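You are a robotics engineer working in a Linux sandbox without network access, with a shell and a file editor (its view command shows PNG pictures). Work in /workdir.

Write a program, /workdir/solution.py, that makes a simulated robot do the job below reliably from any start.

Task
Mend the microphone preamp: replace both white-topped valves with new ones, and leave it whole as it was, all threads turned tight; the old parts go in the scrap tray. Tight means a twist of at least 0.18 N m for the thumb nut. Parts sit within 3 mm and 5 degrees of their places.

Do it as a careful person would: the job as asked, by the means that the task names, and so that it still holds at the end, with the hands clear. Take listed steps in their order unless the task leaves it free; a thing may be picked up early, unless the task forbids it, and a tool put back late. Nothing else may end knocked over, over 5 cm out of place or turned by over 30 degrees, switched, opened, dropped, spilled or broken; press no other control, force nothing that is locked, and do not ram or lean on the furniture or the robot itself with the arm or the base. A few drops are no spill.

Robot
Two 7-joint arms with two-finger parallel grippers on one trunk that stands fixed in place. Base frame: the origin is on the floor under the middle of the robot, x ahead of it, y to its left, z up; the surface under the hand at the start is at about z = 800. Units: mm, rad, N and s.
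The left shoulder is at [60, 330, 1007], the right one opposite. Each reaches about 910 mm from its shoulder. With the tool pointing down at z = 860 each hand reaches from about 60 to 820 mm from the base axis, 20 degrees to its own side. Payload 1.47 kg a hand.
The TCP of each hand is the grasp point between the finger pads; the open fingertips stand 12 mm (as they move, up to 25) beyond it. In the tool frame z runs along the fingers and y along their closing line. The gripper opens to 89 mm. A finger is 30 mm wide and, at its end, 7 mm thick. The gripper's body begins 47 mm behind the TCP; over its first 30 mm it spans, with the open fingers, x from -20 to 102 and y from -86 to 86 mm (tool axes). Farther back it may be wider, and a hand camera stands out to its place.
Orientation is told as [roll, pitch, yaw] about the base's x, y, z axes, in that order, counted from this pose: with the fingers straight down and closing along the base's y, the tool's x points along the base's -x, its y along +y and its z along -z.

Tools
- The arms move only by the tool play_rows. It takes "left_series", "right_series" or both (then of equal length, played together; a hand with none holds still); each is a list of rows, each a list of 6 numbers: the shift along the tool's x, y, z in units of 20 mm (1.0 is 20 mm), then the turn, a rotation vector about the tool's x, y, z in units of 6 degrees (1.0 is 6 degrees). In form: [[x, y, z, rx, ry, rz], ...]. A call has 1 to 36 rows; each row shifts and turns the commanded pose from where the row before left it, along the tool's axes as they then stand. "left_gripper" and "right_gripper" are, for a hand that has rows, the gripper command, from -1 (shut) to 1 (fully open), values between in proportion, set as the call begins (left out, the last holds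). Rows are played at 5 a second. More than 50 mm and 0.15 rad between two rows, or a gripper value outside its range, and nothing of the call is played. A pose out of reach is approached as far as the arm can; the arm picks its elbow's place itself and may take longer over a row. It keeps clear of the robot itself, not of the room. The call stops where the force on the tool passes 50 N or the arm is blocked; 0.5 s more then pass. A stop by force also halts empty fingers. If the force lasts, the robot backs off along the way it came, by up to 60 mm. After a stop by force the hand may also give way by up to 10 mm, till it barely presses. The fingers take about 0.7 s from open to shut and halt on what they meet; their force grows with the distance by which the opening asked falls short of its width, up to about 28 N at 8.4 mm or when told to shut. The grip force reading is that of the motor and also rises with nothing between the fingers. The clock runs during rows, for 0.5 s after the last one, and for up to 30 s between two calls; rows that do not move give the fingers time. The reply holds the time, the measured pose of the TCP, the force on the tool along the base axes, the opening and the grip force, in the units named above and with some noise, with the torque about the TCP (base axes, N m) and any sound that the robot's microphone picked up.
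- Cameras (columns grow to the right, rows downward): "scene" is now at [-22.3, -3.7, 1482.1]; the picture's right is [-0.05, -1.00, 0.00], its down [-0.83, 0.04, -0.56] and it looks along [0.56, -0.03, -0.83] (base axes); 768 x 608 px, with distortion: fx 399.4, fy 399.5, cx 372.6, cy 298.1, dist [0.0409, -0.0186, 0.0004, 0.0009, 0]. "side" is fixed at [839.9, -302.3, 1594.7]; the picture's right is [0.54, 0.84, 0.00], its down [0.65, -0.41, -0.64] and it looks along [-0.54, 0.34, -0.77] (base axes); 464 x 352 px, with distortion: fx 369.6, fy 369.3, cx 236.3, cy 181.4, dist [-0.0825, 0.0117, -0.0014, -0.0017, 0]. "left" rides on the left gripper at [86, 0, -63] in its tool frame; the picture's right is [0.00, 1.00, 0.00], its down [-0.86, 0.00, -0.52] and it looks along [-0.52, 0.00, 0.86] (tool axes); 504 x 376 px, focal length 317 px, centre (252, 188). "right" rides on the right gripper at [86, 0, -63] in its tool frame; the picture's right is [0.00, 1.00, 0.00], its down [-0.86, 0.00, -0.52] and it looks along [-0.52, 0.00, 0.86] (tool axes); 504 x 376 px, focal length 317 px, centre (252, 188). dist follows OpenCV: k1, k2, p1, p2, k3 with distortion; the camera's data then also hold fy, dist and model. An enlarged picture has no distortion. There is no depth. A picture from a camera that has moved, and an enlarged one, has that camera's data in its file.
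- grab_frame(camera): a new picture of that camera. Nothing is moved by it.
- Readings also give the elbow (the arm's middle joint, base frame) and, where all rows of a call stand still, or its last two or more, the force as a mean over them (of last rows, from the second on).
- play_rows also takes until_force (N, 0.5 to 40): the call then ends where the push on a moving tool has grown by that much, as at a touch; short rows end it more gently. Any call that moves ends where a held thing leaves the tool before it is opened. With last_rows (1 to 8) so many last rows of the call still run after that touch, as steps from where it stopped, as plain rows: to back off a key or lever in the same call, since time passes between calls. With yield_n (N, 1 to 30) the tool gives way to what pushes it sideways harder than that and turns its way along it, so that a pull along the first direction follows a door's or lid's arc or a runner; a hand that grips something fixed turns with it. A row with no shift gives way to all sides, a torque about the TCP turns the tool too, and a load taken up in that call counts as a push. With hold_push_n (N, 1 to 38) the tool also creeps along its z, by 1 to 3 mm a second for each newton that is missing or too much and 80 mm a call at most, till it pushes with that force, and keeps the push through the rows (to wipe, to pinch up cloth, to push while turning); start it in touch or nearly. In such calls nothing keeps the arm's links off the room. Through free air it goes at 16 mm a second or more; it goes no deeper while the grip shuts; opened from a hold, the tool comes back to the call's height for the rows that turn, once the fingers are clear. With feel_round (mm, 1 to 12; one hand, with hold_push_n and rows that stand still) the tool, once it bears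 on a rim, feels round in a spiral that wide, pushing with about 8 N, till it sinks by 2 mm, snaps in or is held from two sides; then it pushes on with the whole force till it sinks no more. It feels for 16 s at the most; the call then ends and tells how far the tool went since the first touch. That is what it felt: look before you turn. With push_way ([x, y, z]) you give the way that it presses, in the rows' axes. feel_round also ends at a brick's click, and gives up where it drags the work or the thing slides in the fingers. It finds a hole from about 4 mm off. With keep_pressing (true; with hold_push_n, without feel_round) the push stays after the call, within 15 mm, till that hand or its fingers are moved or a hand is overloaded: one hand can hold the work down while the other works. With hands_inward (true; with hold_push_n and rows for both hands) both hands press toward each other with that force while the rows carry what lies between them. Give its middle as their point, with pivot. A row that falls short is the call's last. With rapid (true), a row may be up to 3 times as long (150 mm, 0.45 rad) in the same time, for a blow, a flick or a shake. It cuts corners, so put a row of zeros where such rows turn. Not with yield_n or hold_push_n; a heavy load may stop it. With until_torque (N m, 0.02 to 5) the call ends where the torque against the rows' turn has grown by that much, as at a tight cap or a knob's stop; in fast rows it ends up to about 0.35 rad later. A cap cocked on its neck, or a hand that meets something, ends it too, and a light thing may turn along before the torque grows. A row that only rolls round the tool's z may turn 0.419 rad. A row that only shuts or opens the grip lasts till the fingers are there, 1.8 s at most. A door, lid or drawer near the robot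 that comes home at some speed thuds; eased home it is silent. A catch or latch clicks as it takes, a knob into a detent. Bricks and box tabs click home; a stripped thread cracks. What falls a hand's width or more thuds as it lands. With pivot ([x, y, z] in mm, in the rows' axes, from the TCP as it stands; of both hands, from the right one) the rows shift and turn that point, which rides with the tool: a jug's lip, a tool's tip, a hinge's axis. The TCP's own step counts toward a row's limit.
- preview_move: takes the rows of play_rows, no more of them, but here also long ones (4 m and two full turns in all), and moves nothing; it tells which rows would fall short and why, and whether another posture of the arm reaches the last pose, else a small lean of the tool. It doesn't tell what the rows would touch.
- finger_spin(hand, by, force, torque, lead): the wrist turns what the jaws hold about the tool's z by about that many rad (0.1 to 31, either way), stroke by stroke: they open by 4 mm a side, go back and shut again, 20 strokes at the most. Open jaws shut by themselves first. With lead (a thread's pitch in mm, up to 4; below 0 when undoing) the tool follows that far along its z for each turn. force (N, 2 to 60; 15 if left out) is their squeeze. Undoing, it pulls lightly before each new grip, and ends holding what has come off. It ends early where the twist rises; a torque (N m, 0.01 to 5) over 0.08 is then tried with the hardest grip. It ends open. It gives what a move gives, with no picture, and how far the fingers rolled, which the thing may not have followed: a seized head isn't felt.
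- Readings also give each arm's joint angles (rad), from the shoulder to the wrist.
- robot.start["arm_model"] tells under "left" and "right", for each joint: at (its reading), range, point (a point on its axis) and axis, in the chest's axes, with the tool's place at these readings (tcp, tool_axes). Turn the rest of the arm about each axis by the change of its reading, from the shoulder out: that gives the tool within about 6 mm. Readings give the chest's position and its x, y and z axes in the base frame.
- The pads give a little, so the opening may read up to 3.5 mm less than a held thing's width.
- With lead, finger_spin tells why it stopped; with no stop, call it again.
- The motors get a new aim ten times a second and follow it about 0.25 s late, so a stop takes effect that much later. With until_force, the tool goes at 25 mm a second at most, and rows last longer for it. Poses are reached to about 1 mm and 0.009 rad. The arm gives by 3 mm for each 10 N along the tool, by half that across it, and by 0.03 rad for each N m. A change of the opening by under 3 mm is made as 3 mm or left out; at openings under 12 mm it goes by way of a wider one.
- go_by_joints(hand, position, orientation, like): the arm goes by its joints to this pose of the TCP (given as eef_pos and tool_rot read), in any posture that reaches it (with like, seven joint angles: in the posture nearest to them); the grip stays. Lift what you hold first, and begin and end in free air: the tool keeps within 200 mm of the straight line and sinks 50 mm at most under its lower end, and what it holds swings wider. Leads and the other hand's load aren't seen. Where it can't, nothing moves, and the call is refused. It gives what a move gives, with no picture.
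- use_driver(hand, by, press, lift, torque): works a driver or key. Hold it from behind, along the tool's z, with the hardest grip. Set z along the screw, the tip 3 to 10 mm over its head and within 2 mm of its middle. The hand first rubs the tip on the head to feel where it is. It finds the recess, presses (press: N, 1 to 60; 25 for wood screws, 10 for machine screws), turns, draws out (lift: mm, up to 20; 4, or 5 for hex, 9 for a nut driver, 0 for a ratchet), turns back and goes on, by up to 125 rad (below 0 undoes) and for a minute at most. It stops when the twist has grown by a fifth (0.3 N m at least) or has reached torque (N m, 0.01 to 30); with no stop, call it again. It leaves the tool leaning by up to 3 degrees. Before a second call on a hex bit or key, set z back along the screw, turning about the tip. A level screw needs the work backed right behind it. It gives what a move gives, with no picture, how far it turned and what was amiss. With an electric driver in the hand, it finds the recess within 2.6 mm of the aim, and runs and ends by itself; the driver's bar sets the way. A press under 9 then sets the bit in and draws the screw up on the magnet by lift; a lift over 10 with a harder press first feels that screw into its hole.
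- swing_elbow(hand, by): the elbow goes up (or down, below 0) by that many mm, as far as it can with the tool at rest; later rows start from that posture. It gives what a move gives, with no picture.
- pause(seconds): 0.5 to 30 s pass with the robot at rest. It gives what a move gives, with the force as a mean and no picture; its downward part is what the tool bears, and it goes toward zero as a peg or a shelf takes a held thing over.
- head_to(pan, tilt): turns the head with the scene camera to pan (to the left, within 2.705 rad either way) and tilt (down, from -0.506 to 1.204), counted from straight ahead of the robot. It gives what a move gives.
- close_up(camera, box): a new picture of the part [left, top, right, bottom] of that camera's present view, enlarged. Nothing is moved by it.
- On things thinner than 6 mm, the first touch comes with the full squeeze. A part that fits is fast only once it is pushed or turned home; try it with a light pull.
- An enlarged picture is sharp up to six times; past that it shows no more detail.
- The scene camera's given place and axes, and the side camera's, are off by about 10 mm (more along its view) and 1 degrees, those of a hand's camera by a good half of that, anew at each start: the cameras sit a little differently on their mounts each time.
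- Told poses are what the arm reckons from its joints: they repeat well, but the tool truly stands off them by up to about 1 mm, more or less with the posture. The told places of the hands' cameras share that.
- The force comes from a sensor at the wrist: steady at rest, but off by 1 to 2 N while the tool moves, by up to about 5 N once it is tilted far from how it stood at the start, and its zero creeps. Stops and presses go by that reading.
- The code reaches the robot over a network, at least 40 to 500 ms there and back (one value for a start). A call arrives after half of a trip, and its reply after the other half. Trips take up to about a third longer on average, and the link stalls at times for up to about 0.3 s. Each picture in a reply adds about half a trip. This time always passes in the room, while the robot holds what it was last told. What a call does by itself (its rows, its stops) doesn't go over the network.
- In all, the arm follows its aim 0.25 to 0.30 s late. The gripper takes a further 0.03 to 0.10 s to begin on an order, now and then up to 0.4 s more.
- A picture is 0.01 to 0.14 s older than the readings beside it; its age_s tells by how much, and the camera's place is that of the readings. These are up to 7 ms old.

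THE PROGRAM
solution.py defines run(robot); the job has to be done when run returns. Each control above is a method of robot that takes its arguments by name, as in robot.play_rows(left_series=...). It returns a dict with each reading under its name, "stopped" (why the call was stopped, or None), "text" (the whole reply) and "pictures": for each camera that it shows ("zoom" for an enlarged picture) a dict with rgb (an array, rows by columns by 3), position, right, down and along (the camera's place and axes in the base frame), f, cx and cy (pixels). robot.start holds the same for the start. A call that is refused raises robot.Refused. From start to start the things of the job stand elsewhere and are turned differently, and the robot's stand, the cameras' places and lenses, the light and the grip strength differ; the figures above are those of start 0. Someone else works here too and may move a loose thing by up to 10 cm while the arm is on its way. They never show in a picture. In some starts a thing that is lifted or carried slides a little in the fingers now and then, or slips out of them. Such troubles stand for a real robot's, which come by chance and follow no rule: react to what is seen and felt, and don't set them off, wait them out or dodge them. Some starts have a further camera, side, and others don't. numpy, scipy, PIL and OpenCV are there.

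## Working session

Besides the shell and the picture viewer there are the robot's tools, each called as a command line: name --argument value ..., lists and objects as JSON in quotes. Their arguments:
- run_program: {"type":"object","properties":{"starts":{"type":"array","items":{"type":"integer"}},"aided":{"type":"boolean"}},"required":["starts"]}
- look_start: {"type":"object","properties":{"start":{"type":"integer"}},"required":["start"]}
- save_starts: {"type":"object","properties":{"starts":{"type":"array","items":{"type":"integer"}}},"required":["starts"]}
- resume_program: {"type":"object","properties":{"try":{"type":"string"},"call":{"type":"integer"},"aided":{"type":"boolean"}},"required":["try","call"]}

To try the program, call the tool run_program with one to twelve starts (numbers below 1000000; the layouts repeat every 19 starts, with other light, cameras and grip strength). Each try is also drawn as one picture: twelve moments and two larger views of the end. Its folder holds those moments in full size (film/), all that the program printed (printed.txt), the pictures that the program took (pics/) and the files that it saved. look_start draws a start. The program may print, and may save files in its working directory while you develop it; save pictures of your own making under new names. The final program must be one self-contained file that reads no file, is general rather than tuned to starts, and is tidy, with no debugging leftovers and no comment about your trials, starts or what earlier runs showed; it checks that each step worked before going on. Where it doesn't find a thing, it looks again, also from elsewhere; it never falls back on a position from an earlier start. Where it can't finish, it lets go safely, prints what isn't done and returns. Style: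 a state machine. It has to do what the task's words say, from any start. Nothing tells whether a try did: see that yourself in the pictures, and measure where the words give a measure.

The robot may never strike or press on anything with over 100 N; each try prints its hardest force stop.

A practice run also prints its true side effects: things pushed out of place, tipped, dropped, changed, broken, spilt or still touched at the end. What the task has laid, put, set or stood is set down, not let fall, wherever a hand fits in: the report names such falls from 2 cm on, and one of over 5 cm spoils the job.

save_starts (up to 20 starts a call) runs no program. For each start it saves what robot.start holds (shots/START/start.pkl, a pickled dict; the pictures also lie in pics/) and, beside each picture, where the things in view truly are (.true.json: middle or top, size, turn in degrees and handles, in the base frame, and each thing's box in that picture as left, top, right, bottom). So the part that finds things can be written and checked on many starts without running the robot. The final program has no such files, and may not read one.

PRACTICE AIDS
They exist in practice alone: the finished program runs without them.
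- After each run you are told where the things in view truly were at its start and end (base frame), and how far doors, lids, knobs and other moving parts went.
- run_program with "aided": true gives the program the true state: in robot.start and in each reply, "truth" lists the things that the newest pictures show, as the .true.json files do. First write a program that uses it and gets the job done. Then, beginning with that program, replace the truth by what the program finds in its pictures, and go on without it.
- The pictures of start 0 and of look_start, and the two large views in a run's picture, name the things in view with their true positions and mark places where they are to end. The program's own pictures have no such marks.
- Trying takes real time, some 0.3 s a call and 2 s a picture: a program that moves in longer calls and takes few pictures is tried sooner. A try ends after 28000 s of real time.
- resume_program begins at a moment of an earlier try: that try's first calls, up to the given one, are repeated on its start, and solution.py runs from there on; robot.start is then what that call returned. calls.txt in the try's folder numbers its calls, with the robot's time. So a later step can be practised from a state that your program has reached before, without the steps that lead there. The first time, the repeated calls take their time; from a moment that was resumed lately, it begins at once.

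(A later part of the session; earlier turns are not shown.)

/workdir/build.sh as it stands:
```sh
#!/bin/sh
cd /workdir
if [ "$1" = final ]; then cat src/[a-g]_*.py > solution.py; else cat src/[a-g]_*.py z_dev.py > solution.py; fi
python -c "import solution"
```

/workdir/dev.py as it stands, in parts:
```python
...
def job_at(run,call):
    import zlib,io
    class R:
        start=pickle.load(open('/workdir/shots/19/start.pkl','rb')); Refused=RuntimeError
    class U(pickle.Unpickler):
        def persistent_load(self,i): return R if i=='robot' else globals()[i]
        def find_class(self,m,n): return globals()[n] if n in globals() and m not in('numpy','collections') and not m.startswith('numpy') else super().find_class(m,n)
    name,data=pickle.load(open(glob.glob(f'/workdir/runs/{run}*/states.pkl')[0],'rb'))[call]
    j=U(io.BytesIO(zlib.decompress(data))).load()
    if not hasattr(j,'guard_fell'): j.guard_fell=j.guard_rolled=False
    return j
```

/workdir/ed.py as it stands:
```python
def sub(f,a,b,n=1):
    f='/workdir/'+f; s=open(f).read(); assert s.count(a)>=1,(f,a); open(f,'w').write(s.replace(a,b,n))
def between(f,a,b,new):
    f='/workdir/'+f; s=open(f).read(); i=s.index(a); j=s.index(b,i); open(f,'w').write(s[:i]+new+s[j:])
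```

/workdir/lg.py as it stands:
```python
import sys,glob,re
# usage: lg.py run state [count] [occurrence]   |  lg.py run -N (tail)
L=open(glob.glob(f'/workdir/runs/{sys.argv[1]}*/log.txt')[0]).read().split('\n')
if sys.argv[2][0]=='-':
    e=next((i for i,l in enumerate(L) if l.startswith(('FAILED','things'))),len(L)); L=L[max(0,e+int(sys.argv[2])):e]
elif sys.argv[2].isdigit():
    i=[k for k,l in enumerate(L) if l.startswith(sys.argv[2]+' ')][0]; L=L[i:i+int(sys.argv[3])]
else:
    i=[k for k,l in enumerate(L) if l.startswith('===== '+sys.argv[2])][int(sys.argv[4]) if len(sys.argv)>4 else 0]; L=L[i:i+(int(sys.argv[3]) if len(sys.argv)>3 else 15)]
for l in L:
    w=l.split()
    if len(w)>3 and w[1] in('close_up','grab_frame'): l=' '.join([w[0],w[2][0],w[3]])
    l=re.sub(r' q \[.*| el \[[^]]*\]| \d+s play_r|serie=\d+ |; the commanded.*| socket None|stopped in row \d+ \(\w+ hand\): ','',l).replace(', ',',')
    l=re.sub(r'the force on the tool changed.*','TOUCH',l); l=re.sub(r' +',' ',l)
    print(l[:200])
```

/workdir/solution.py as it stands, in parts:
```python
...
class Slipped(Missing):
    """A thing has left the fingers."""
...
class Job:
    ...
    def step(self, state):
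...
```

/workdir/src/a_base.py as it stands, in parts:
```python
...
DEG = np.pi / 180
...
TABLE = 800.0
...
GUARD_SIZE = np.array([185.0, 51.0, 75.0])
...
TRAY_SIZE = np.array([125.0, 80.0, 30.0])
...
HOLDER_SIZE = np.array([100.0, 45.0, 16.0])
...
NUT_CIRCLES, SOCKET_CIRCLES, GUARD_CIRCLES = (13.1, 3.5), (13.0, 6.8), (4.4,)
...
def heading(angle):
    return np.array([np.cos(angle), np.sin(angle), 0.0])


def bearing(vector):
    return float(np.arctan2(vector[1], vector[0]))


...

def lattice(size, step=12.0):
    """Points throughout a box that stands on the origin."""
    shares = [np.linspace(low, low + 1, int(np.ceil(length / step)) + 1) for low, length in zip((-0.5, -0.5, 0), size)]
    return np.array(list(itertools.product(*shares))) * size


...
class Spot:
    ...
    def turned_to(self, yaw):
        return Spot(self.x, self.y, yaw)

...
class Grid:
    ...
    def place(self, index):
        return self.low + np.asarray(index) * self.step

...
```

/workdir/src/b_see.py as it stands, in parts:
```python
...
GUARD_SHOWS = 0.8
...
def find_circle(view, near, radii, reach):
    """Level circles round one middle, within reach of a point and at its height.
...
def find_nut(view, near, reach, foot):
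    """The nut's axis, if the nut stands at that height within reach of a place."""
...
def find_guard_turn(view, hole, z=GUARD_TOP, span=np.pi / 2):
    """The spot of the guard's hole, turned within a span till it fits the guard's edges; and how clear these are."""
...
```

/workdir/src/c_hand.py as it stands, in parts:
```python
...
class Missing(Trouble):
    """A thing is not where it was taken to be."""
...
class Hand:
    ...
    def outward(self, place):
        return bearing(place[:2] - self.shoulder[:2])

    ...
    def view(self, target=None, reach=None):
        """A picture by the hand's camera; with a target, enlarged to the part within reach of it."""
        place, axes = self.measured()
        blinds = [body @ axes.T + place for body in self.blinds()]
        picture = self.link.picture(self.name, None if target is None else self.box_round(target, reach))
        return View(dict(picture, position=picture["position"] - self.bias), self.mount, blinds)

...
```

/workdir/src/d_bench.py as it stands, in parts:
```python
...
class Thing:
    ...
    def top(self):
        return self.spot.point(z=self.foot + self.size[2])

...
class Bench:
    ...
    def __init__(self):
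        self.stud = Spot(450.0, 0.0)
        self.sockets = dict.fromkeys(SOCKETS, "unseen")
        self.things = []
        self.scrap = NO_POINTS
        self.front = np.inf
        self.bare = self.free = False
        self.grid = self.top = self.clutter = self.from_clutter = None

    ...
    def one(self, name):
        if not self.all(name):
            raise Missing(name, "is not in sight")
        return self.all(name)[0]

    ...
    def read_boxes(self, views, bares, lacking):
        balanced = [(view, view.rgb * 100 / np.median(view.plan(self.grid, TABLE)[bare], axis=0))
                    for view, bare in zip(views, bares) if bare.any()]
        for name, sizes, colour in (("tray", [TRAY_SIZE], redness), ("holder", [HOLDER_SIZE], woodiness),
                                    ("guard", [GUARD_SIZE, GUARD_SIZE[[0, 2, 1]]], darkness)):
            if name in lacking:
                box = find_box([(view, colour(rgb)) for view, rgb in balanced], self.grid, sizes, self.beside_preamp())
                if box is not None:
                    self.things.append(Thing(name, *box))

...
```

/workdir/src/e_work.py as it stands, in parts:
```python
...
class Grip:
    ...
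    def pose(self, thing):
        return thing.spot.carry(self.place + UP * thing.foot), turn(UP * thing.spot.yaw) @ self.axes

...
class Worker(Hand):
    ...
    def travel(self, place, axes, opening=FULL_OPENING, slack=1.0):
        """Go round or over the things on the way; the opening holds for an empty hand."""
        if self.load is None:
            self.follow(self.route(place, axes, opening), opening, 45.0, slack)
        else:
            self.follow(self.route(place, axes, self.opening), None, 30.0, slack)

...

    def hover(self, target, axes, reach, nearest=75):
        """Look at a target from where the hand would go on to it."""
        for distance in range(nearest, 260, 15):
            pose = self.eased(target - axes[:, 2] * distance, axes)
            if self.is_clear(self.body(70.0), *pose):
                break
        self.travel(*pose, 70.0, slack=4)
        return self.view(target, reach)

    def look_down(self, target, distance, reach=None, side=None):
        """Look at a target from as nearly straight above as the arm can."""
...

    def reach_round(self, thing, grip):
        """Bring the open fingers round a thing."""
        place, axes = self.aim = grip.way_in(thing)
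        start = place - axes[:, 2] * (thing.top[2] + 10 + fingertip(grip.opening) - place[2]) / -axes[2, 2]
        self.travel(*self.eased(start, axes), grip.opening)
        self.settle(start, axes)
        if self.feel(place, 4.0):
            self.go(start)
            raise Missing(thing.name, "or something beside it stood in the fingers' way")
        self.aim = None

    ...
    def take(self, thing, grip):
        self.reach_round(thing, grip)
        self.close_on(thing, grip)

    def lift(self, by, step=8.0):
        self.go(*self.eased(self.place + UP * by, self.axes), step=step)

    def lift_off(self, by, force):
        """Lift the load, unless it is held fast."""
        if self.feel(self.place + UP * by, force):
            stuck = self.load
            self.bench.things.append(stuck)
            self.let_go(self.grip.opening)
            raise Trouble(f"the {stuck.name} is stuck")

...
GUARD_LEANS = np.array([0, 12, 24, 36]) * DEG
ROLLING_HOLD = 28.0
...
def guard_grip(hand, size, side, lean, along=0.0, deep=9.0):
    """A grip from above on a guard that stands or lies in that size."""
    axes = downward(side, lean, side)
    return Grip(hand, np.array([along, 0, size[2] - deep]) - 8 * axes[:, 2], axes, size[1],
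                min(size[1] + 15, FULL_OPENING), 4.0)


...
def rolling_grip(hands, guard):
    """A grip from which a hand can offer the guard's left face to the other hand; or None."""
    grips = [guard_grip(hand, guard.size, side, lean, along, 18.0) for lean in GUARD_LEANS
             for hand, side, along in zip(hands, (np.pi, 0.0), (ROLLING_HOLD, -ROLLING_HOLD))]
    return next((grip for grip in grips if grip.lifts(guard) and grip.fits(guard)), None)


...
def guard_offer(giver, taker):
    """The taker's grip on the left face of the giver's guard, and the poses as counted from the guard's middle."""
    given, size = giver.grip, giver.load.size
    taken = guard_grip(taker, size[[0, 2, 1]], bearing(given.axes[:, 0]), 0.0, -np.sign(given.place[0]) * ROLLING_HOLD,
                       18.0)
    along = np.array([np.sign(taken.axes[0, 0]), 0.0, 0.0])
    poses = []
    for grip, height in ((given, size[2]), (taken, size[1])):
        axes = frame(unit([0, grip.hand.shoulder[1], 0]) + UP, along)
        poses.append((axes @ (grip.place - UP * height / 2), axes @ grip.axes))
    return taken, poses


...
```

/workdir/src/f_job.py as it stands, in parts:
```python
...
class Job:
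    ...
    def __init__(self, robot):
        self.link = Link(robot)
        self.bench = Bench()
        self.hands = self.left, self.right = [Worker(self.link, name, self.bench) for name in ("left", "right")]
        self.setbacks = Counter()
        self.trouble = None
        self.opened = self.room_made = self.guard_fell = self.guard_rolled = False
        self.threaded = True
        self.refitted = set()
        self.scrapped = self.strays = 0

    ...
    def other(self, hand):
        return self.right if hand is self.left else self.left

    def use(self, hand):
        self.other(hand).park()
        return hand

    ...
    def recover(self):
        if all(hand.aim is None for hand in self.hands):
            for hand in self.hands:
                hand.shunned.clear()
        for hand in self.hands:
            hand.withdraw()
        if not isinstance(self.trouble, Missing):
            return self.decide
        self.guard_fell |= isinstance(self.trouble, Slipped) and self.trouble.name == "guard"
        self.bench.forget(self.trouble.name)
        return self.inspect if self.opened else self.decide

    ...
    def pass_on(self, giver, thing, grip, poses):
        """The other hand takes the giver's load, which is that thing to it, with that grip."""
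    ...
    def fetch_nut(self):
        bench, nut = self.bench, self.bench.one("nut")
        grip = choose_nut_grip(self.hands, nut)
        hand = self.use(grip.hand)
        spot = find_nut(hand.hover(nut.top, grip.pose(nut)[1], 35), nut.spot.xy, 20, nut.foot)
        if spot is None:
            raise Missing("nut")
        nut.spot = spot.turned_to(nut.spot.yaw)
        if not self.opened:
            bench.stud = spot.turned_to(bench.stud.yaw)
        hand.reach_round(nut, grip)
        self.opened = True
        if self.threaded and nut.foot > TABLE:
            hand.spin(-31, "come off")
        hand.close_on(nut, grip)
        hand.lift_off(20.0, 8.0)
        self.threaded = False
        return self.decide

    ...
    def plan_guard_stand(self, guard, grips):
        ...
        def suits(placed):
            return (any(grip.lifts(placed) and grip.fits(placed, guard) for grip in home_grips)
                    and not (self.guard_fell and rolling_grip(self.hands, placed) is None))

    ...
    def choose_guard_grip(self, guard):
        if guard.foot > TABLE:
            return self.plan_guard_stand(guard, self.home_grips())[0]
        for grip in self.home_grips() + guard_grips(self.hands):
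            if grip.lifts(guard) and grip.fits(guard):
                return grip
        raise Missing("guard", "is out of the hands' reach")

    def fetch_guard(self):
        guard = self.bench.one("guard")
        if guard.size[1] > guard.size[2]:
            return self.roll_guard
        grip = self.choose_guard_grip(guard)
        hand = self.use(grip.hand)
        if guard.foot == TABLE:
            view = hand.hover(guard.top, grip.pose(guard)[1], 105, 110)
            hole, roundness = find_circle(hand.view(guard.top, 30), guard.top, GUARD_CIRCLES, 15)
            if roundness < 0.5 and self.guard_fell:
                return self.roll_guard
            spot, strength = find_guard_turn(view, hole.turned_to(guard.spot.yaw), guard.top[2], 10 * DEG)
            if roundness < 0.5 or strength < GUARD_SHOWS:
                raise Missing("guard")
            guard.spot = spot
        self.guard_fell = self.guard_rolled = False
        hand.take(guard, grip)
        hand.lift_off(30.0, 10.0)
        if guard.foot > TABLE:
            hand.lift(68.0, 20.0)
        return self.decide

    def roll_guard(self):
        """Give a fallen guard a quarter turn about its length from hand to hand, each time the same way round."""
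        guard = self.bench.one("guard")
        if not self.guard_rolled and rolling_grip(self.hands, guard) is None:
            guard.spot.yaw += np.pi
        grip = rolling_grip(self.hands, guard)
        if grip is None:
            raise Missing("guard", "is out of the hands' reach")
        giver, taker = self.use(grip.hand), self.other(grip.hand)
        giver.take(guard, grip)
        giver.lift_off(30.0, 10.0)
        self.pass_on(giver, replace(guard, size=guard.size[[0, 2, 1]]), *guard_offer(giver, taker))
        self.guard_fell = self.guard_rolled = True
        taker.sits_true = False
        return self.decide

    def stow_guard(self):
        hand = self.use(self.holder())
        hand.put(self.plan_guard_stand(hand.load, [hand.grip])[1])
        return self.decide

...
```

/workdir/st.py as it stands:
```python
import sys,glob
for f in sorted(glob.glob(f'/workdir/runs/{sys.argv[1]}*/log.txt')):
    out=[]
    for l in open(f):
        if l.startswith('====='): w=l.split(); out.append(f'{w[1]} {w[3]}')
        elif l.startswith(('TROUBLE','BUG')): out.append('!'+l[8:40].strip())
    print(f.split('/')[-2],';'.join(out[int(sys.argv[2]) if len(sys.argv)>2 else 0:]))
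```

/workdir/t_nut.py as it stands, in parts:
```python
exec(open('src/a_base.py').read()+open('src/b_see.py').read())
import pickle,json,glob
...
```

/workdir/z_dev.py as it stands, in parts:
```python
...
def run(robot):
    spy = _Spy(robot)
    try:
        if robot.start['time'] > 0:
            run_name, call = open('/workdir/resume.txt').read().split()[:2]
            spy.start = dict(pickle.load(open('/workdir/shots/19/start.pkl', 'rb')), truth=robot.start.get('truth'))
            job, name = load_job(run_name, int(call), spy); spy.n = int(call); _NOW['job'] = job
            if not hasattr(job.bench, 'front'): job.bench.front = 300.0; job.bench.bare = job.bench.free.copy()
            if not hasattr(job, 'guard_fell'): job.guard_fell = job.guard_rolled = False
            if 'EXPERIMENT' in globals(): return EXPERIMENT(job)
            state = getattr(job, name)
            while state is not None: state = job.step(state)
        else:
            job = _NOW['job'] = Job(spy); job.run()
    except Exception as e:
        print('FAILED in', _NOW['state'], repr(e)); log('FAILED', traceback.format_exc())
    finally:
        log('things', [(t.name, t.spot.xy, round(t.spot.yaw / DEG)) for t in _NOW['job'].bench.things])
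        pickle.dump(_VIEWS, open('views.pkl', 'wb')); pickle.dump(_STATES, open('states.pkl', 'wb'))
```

View /workdir/v/m.png

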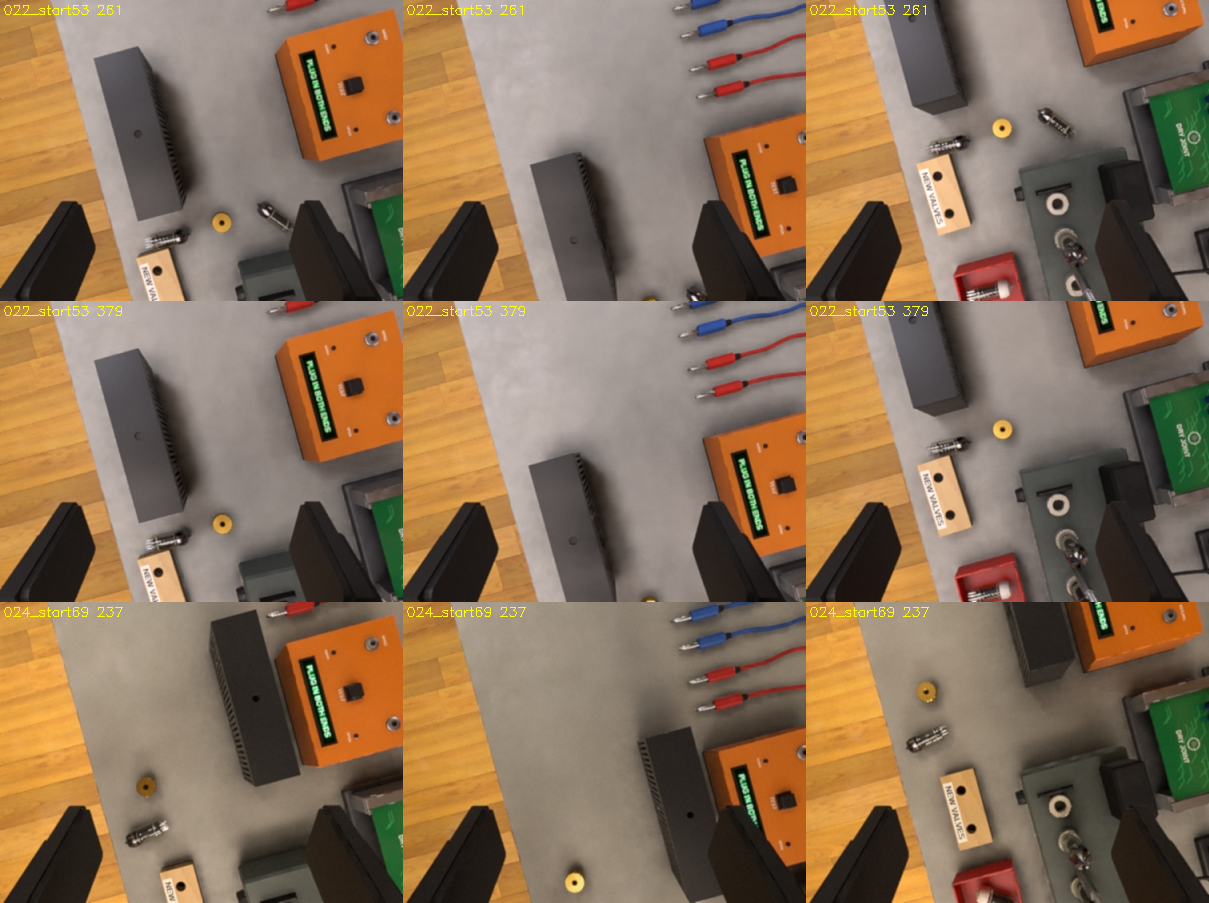

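```bash
cd /workdir && cat > t2.py <<'EOF'
from ed import *
sub('src/d_bench.py','''        self.bare = self.free = False
''','''        self.bare = self.free = self.guard_fell = False
''')
sub('src/d_bench.py','''        for name, sizes, colour in (("tray", [TRAY_SIZE], redness), ("holder", [HOLDER_SIZE], woodiness),
                                    ("guard", [GUARD_SIZE, GUARD_SIZE[[0, 2, 1]]], darkness)):
''','''        for name, sizes, colour in (("tray", [TRAY_SIZE], redness), ("holder", [HOLDER_SIZE], woodiness),
                                    ("guard", [GUARD_SIZE] + [rolled(GUARD_SIZE)] * self.guard_fell, darkness)):
''')
sub('src/a_base.py','''def lattice(size''','''def rolled(size):
    """The size of a box after a quarter turn about its length."""
    return size[[0, 2, 1]]


def lattice(size''')
sub('src/e_work.py','''    taken = guard_grip(taker, size[[0, 2, 1]], bearing(given.axes[:, 0]), 0.0, -np.sign(given.place[0]) * ROLLING_HOLD,
                       18.0)
''','''    taken = guard_grip(taker, rolled(size), bearing(given.axes[:, 0]), 0, -np.sign(given.place[0]) * ROLLING_HOLD, 18.0)
''')
sub('src/e_work.py','''18.0) for lean in GUARD_LEANS
''','''18.0) for lean in GUARD_LEANS[:-1]
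''')
sub('src/e_work.py','''    def reach_round(self''','''    def sight_guard(self, guard):
        """The spot of a guard that stands upright on the bench about there, by its hole and its edges; or None."""
        hole, roundness = find_circle(self.view(guard.top, 30), guard.top, GUARD_CIRCLES, 15)
        spot, strength = find_guard_turn(self.view(guard.top, 105), hole.turned_to(guard.spot.yaw), guard.top[2],
                                         10 * DEG)
        return spot if roundness > 0.5 and strength > GUARD_SHOWS else None

    def reach_round(self''')
sub('src/e_work.py','''    def hover(self, target, axes, reach, nearest=75):
        """Look at a target from where the hand would go on to it."""''','''    def hover(self, target, axes, nearest=75):
        """Wait over a target, where the hand would go on to it."""''')
sub('src/e_work.py','''        self.travel(*pose, 70.0, slack=4)
        return self.view(target, reach)
''','''        self.travel(*pose, 70.0, slack=4)
''')
sub('src/f_job.py','''        spot = find_nut(hand.hover(nut.top, grip.pose(nut)[1], 35), nut.spot.xy, 20, nut.foot)
''','''        hand.hover(nut.top, grip.pose(nut)[1])
        spot = find_nut(hand.view(nut.top, 35), nut.spot.xy, 20, nut.foot)
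''')
sub('src/f_job.py','self.room_made = self.guard_fell = self.guard_rolled = False','self.room_made = self.guard_rolled = False')
sub('src/f_job.py','        self.guard_fell |= isinstance','        self.bench.guard_fell |= isinstance')
sub('src/f_job.py','not (self.guard_fell and','not (self.bench.guard_fell and')
between('src/f_job.py','    def fetch_guard(self)','    def stow_guard','''    def fetch_guard(self):
        guard = self.bench.one("guard")
        if self.bench.guard_fell and guard.foot == TABLE:
            return self.check_guard
        grip = self.choose_guard_grip(guard)
        hand = self.use(grip.hand)
        if guard.foot == TABLE:
            hand.hover(guard.top, grip.pose(guard)[1], 110)
            spot = hand.sight_guard(guard)
            if spot is None:
                raise Missing("guard")
            guard.spot = spot
        self.bench.guard_fell = False
        hand.take(guard, grip)
        hand.lift_off(30.0, 10.0)
        if guard.foot > TABLE:
            hand.lift(68.0, 20.0)
        return self.decide

    def check_guard(self):
        """See whether a guard that fell stands upright; seen at a slant, only then is its hole in the middle."""
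        hand, guard = self.use(self.left), self.bench.one("guard")
        upright = replace(guard, size=GUARD_SIZE)
        hand.look_down(upright.top - 90 * heading(hand.outward(upright.top)), 230)
        spot = hand.sight_guard(upright)
        if spot is None:
            return self.roll_guard
        guard.size, guard.spot = GUARD_SIZE, spot
        self.bench.guard_fell = self.guard_rolled = False
        return self.decide

    def roll_guard(self):
        """Give a fallen guard a quarter turn about its length from hand to hand, each time the same way round."""
        guard = self.bench.one("guard")
        if not self.guard_rolled and rolling_grip(self.hands, guard) is None:
            guard.spot.yaw += np.pi
        grip = rolling_grip(self.hands, guard)
        if grip is None:
            raise Missing("guard", "is out of the hands' reach")
        giver, taker = self.use(grip.hand), self.other(grip.hand)
        giver.take(guard, grip)
        giver.lift_off(30.0, 10.0)
        self.pass_on(giver, replace(guard, size=rolled(guard.size)), *guard_offer(giver, taker))
        self.guard_rolled, taker.sits_true = True, False
        return self.decide

''')
sub('z_dev.py',"if not hasattr(job, 'guard_fell'): job.guard_fell = job.guard_rolled = False","if not hasattr(job.bench, 'guard_fell'): job.bench.guard_fell = job.guard_rolled = False")
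sub('dev.py',"if not hasattr(j,'guard_fell'): j.guard_fell=j.guard_rolled=False","if not hasattr(j.bench,'guard_fell'): j.bench.guard_fell=j.guard_rolled=False")
EOF
python t2.py && ./build.sh && python st.py 024_start69 | head -60; cat plan.py | head -70
```

```text
024_start69 locate 0;calibrate 1;survey 52;fetch_nut 72;stow_nut 87;fetch_guard 95;stow_guard 107;inspect 115;pull 123;scrap 131;check_tray 144;pull 149;scrap 156;check_tray 169;fetch_valve 174;hand_over 185;insert 199;fetch_valve 225;!the valve is not where it was;recover 232;inspect 234;survey 237;fetch_valve 255;hand_over 266;insert 283;inspect 307;fetch_guard 314;fit_guard 329;!the guard slipped from the finge;recover 333;inspect 335;survey 342;fetch_guard 357;!the guard is not where it was;recover 361;inspect 363;survey 367;fetch_guard 382;!the guard is not where it was;recover 386;inspect 388;survey 392;fetch_guard 407;!the guard is not where it was;recover 411;inspect 413;survey 417;fetch_guard 432;!the guard is not where it was;recover 436;inspect 438;survey 442;fetch_guard 457;!the guard is not where it was;recover 461;inspect 463;survey 467;fetch_guard 483;!the guard is not where it was;recover 487;inspect 489;survey 493;fetch_guard 508;!the guard is not where it was;give_up 512;finish 514
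from dev import *
import time,sys,copy
class R: start=pickle.load(open('/workdir/shots/19/start.pkl','rb'))
def job_for(b):
    j=Job(R()); j.bench=b
    for h in j.hands: h.bench=b
    return j
def describe(g): return f"{g.hand.name[0]}{[k for k,x in enumerate(SIDE_GRIPS+TIGHT_GRIPS) if x.place is g.place][0]}{'F' if g.frees_top else ''}o{g.opening}"
HOOK=None
def dry(b,out):
    b.sort_out_clutter(); j=job_for(b); P=lambda t:f"({t.spot.x:.0f},{t.spot.y:.0f},{t.spot.yaw/DEG:.0f})"
    out.append(f"stud({b.stud.x:.0f},{b.stud.y:.0f})")
    nut=b.one('nut'); guard=b.one('guard'); g=choose_nut_grip(j.hands,nut); b.things.remove(nut)
    keep=np.vstack([j.workroom(),j.plan_guard_stand(guard,j.home_grips())[1].points()])
    nut.spot=nut.spot.turned_to(bearing(g.pose(nut)[1][:,0])); g,nut=plan_stand(b,nut,[nut_grip(g.hand,0,l) for l in NUT_LEANS],keep); out.append('L'*int(g.axes[2,2]>-.99)); b.things.append(nut); out.append('nut'+g.hand.name[0]+P(nut))
    g=j.choose_guard_grip(guard); b.things.remove(guard); guard=j.plan_guard_stand(guard,[g])[1]; b.things.append(guard); out.append('guard'+g.hand.name[0]+P(guard))
    b.sockets=dict(zip(SOCKETS,('sound','old','sound','old')))
    for along in (-27,69):
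        h=next(h for h in j.hands_at(along) if plan_lay_down(h) is not None); p,a=plan_lay_down(h); b.sockets[along]='empty'
        c=p+a[:,2]*54-heading(bearing(a[:,2]))*26; b.scrap=np.vstack([b.scrap,Thing('v',LYING_VALVE,Spot(*c[:2],bearing(a[:,2])),TRAY_FLOOR).points()])
        out.append(f"pull{h.name[0]}{np.arccos(-a[2,2])/DEG:.0f}")
    HOOK and HOOK()
    for along in (-27,69):
        for _ in range(3):
            if j.plan_pick(b.all('valve'),j.hands,j.room_made) is None:
                j.room_made=True; sl=plan_slide(b,j.hands,lambda: any(lying_grip(j.hands,v,SIDE_GRIPS[:200]) for v in b.all('valve')))
                out.append(f'SLIDE{sl and (sl[0].hand.name,sl[0].place[0],np.rint(sl[1]))}')
                if sl: b.one('holder').spot=b.one('holder').shifted(sl[1]).spot
            v,g=j.plan_pick(b.all('valve'),j.hands,j.room_made); b.things.remove(v); out.append('pick'+P(v)+describe(g)); g.hand.grip=g
            if g.frees_top and g.hand in j.givers(): break
            giv=j.givers()
            try: v=plan_stand(b,v,[g],j.workroom(),lambda placed: lying_grip(giv,placed,HANDING_GRIPS[:60]))[1]
            except Trouble: out.append('WIDE'); v=plan_stand(b,v,[g],j.workroom(),lambda placed: lying_grip(giv,placed,HANDING_GRIPS))[1]
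            b.things.append(v)
        g.hand.load=v; gp,tp=plan_meeting(g.hand,*valve_offer(g.hand,j.other(g.hand))); g.hand.load=None; out.append(f"ho{np.rint(gp[0]).astype(int).tolist()}".replace(' ','')); b.sockets[along]='sound'
    g=j.choose_guard_grip(guard); out.append('back'+g.hand.name[0]+str(j.takes_home(g))[0]); b.things.remove(guard); b.things.append(j.guard_at_home())
    out.append('nut'+choose_nut_grip(j.hands,nut).hand.name[0])
if __name__=='__main__':
    B=pickle.load(open('benches.pkl','rb'))
    for k in sorted(B):
        if len(sys.argv)>1 and str(k) not in sys.argv[1:]: continue
        t=time.time(); out=[]
        try: dry(B[k],out)
        except (Trouble,StopIteration,TypeError) as e: out.append('!!! '+repr(e))
        print(k,' '.join(out),f'{time.time()-t:.0f}s',flush=True)
```

```bash
cd /workdir && ./build.sh && cat >> solution.py <<'EOF'
def EXPERIMENT(job):
    job.trouble = Slipped('guard'); state = job.recover
    while state is not None: state = job.step(state)
EOF
echo "024_start69 333" > resume.txt; ls runs | tail -5; (timeout 560 python plan.py > v/plan.txt 2>&1 &) ; echo started
```

```text
024_start70
024_start72
024_start78
025_start69
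026_start78
started
```

resume_program --try "024_start69" --call 333 --aided true

```text
start 69: the program ran to its end; ended at 1724 s after 297 calls; force stops 0; side effects: none; picture: runs/027_start69/film.png
truly, at the start (base frame, mm): microphone preamp middle [415.0, -19.0, 869.0], turned 180.0 degrees; valve guard middle [415.0, 6.0, 889.0], turned 180.0 degrees; silver-topped valve middle [592.0, 26.0, 811.0], turned -91.0 degrees; silver-topped valve middle [590.0, 93.0, 811.0], turned 32.0 degrees; silver-topped valve middle [346.0, 6.0, 884.0], turned 180.0 degrees; thumb nut middle [415.0, 6.0, 934.0], turned 180.0 degrees; white-topped valve middle [388.0, 6.0, 884.0], turned 180.0 degrees; scrap tray top [355.0, 120.0, 803.0], turned 180.0 degrees; soldering iron middle [352.0, -252.0, 841.0], turned -90.0 degrees; circuit board middle [510.0, -170.0, 850.0], turned 180.0 degrees; soldering iron rest middle [350.0, -250.0, 825.0], turned -90.0 degrees; soldering iron cord middle [297.0, -220.0, 809.0]; circuit board holder middle [510.0, -170.0, 823.0], turned 180.0 degrees; scrap tray middle [355.0, 120.0, 815.0], turned 180.0 degrees; solder wire reel middle [540.0, -268.0, 831.0], turned -90.0 degrees; tip temperature knob middle [352.0, -401.0, 846.0], turned to 0.0 degrees (shut 0.0, open 270.0)
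truly, at the end (base frame, mm): microphone preamp middle [415.0, -18.0, 869.0], turned -180.0 degrees; valve guard middle [415.0, 6.0, 889.0], turned 0.0 degrees; silver-topped valve middle [388.0, 6.0, 884.0], turned 179.0 degrees; silver-topped valve middle [442.0, 6.0, 884.0], turned -180.0 degrees; silver-topped valve middle [484.0, 6.0, 884.0], turned 14.0 degrees; silver-topped valve middle [346.0, 6.0, 884.0], turned -180.0 degrees; thumb nut middle [415.0, 6.0, 934.0], turned -143.0 degrees; white-topped valve middle [374.0, 112.0, 814.0], turned -34.0 degrees; white-topped valve middle [332.0, 126.0, 814.0], turned -20.0 degrees; scrap tray top [355.0, 120.0, 803.0], turned -180.0 degrees; soldering iron middle [352.0, -252.0, 841.0], turned -90.0 degrees; soldering iron cord middle [297.0, -220.0, 809.0]; soldering iron rest middle [350.0, -250.0, 825.0], turned -90.0 degrees; tip temperature knob middle [352.0, -401.0, 846.0], turned to 0.0 degrees (shut 0.0, open 270.0); soldering station power switch middle [420.0, -399.0, 841.0], turned to -0.0 degrees (shut 0.0, open 48.0); circuit board middle [510.0, -170.0, 850.0], turned 180.0 degrees
truly, parts that move: tip temperature knob turns from 0 (shut) to 270 (open) degrees: 0 at the start, 0 to 0 on the way, 0 at the end; soldering station power switch turns from 0 (shut) to 48 (open) degrees: -0 at the start, -0 to -0 on the way, -0 at the end; lead tester test button slides from 0 (shut) to 3 (open) mm: -0 at the start, -0 to -0 on the way, -0 at the end
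roll_guard: the right hand was stopped: stopped in row 4 (right hand): the arm was blocked (forearm on something outside); the commanded pose is now the measured one
roll_guard: the guard slipped from the fingers
The preamp is mended.
```

```bash
cd /workdir && python st.py 027_start69; python lg.py 027_start69 roll_guard 60 | cut -c1-230; cat v/plan.txt | cut -c1-260
```

```text
027_start69 recover 333;inspect 335;survey 342;fetch_guard 357;check_guard 357;roll_guard 362;stow_guard 386;fetch_guard 397;check_guard 397;roll_guard 402;!the right hand was stopped: stop;recover 419;stow_guard 419;fetch_guard 432;check_guard 432;roll_guard 439;!the guard slipped from the finge;recover 449;inspect 451;survey 455;fetch_guard 470;check_guard 470;roll_guard 475;stow_guard 501;fetch_guard 515;check_guard 515;roll_guard 528;stow_guard 552;fetch_guard 562;check_guard 562;fetch_guard 567;fit_guard 577;fetch_nut 598;screw_on 607;finish 626
===== roll_guard call 362 ssss
363 l gripp=1.0 [519.3,217.6,1034.7] w 88.3 F [0.2,-0.2,-1.2] 
364 l gripp=1.0 [355.5,348.1,1081.0] w 88.3 F [0.0,-0.6,-0.8] 
365 l gripp=1.0 [289.8,399.4,1100.0] w 88.3 F [0.2,-0.5,-0.7] 
366 1074s go_by_ l [289.9,399.2,1100.4] w 88.3 F [-0.1,-0.6,-0.6] 
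367 r gripp=1.0 [403.9,-132.7,1022.6] w 88.3 F [-1.2,-0.2,-0.5] 
368 r gripp=1.0 [600.2,11.5,931.0] w 88.3 F [-1.7,-0.8,0.2] 
369 r gripp=1.0 [698.1,84.6,874.0] w 88.3 F [-1.4,0.4,-0.1] 
370 r [698.2,84.5,874.0] w 88.3 F [-1.2,0.5,-0.1] 
371 r [698.7,84.9,874.1] w 88.3 F [-1.3,0.2,-0.1] 
372 r force=4.0 [713.3,89.4,839.4] w 88.3 F [-1.8,-0.1,0.3] 
373 r gripp=-1.0 [713.1,89.6,839.7] w 74.9 F [-1.8,0.2,0.0] 
374 r force=10.0 [713.4,90.5,870.1] w 74.9 F [-1.4,0.0,-1.7] 
375 r [589.7,93.4,925.7] w 74.9 F [-1.6,0.2,-1.3] 
376 r [489.4,95.7,969.2] w 74.9 F [-1.8,0.3,-1.0] 
377 r [489.5,95.7,969.3] w 74.9 F [-2.0,0.2,-1.0] 
378 r [490.0,95.6,971.0] w 74.9 F [-2.2,0.0,-1.2] 
379 l gripp=0.66 [452.0,273.3,1068.3] w 73.6 F [-1.5,-0.7,-1.4] 
380 l gripp=0.66 [548.6,197.2,1049.7] w 73.6 F [-1.9,-1.1,-1.7] 
381 l [548.6,158.1,1010.7] w 73.6 F [-1.8,-0.9,-1.7] 
382 l [547.6,157.4,1011.8] w 73.6 F [-1.9,-0.8,-1.9] 
383 l force=4.0 [547.4,125.0,979.2] w 73.6 F [-1.7,-0.9,-1.9] 
384 l gripp=-1.0 [548.3,125.0,979.3] w 51.2 F [-2.3,-1.2,-0.1] 
385 r gripp=1.0 [489.9,95.6,970.9] w 88.8 F [-1.9,0.3,0.9] 
386 r [461.1,50.1,1015.3] w 88.8 F [-1.8,0.0,1.0] 
===== stow_guard call 386 ssss
387 r gripp=1.0 [380.6,-60.1,1045.9] w 88.8 F [-2.0,0.4,0.4] 
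388 r gripp=1.0 [281.2,-199.3,1083.7] w 88.8 F [-1.6,-0.2,0.4] 
389 r gripp=1.0 [241.2,-254.4,1099.5] w 88.8 F [-1.0,-0.3,-0.2] 
390 1125s go_by_ r [183.9,-210.0,1055.9] w 88.8 F [-1.3,-0.1,0.2] stopped (right hand): the arm was blocked (forearm on something outside)
391 l [633.2,87.7,935.0] w 51.2 F [-0.9,-0.5,-1.3] 
392 l [683.9,64.8,889.0] w 51.2 F [-0.1,-0.4,-0.6] 
393 l [683.9,64.7,889.2] w 51.2 F [-0.1,-0.3,-0.6] 
394 l force=2.5 [684.3,64.7,865.4] w 51.2 F [0.7,-0.6,0.1] TOUCH
395 l force=2.5 [684.3,64.7,865.4] w 51.2 F [-0.5,-0.1,0.9] TOUCH
396 l gripp=0.48 [684.0,63.7,864.2] w 66.4 F [0.0,-0.6,-0.7] 
397 l [684.5,64.2,904.4] w 66.4 F [0.0,-0.4,-0.6] 
===== fetch_guard call 397 ssss
===== check_guard call 397 ssss
398 l gripp=1.0 [601.9,89.8,960.8] w 88.3 F [0.2,-0.6,-0.9] 
399 l gripp=1.0 [536.0,110.8,1005.6] w 88.3 F [-0.2,0.0,-1.0] 
400 l #9
401 l #10
402 l #11
===== roll_guard call 402 ssss
403 l gripp=0.48 [570.1,100.7,982.1] w 66.4 F [0.1,0.0,-1.3] 
404 l gripp=0.48 [615.8,85.5,950.8] w 66.4 F [0.1,0.2,-0.7] 
405 l gripp=0.48 [663.2,71.0,918.0] w 66.4 F [0.2,-0.3,-0.7] 
406 l gripp=0.48 [683.0,64.5,904.3] w 66.4 F [0.0,-0.5,-0.7] 
407 l [682.9,64.5,904.3] w 66.4 F [0.1,-0.5,-0.6] 
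408 l [683.1,64.6,905.0] w 66.4 F [0.0,-0.6,-0.6] 
409 l force=4.0 [682.7,64.6,864.2] w 66.4 F [0.0,-0.4,-0.6] 
410 l gripp=-1.0 [682.8,64.4,864.6] w 51.2 F [0.2,-0.4,-0.2] 
411 l force=10.0 [683.2,64.8,894.5] w 51.2 F [-0.2,-0.4,-2.5] 
412 l [646.9,76.4,902.0] w 51.2 F [-0.5,-0.5,-2.8] 
413 l [598.1,91.6,913.7] w 51.2 F [-1.1,-0.5,-2.7] 
414 l [555.6,104.8,924.4] w 51.2 F [-1.5,-0.4,-3.0] 
415 l [512.9,118.5,933.6] w 51.2 F [-1.6,-0.8,-3.4] 
416 l [491.8,124.4,939.2] w 51.2 F [-1.8,-0.8,-3.5] 
417 l [491.8,124.4,939.2] w 51.2 F [-1.8,-0.9,-3.5] 
Traceback (most recent call last):
  File "/workdir/plan.py", line 43, in <module>
    try: dry(B[k],out)
         ~~~^^^^^^^^^^
  File "/workdir/plan.py", line 14, in dry
    keep=np.vstack([j.workroom(),j.plan_guard_stand(guard,j.home_grips())[1].points()])
                                 ~~~~~~~~~~~~~~~~~~^^^^^^^^^^^^^^^^^^^^^^
  File "/workdir/src/f_job.py", line 334, in plan_guard_stand
    return plan_stand(self.bench, guard, grips, self.workroom(), suits)
  File "/workdir/src/e_work.py", line 385, in plan_stand
    if grip.lifts(placed, 24) and grip.fits(placed, thing) and suits(placed):
                                                               ~~~~~^^^^^^^^
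  File "/workdir/src/f_job.py", line 332, in suits
    and not (self.bench.guard_fell and rolling_grip(self.hands, placed) is None))
             ^^^^^^^^^^^^^^^^^^^^^
AttributeError: 'Bench' object has no attribute 'guard_fell'
```

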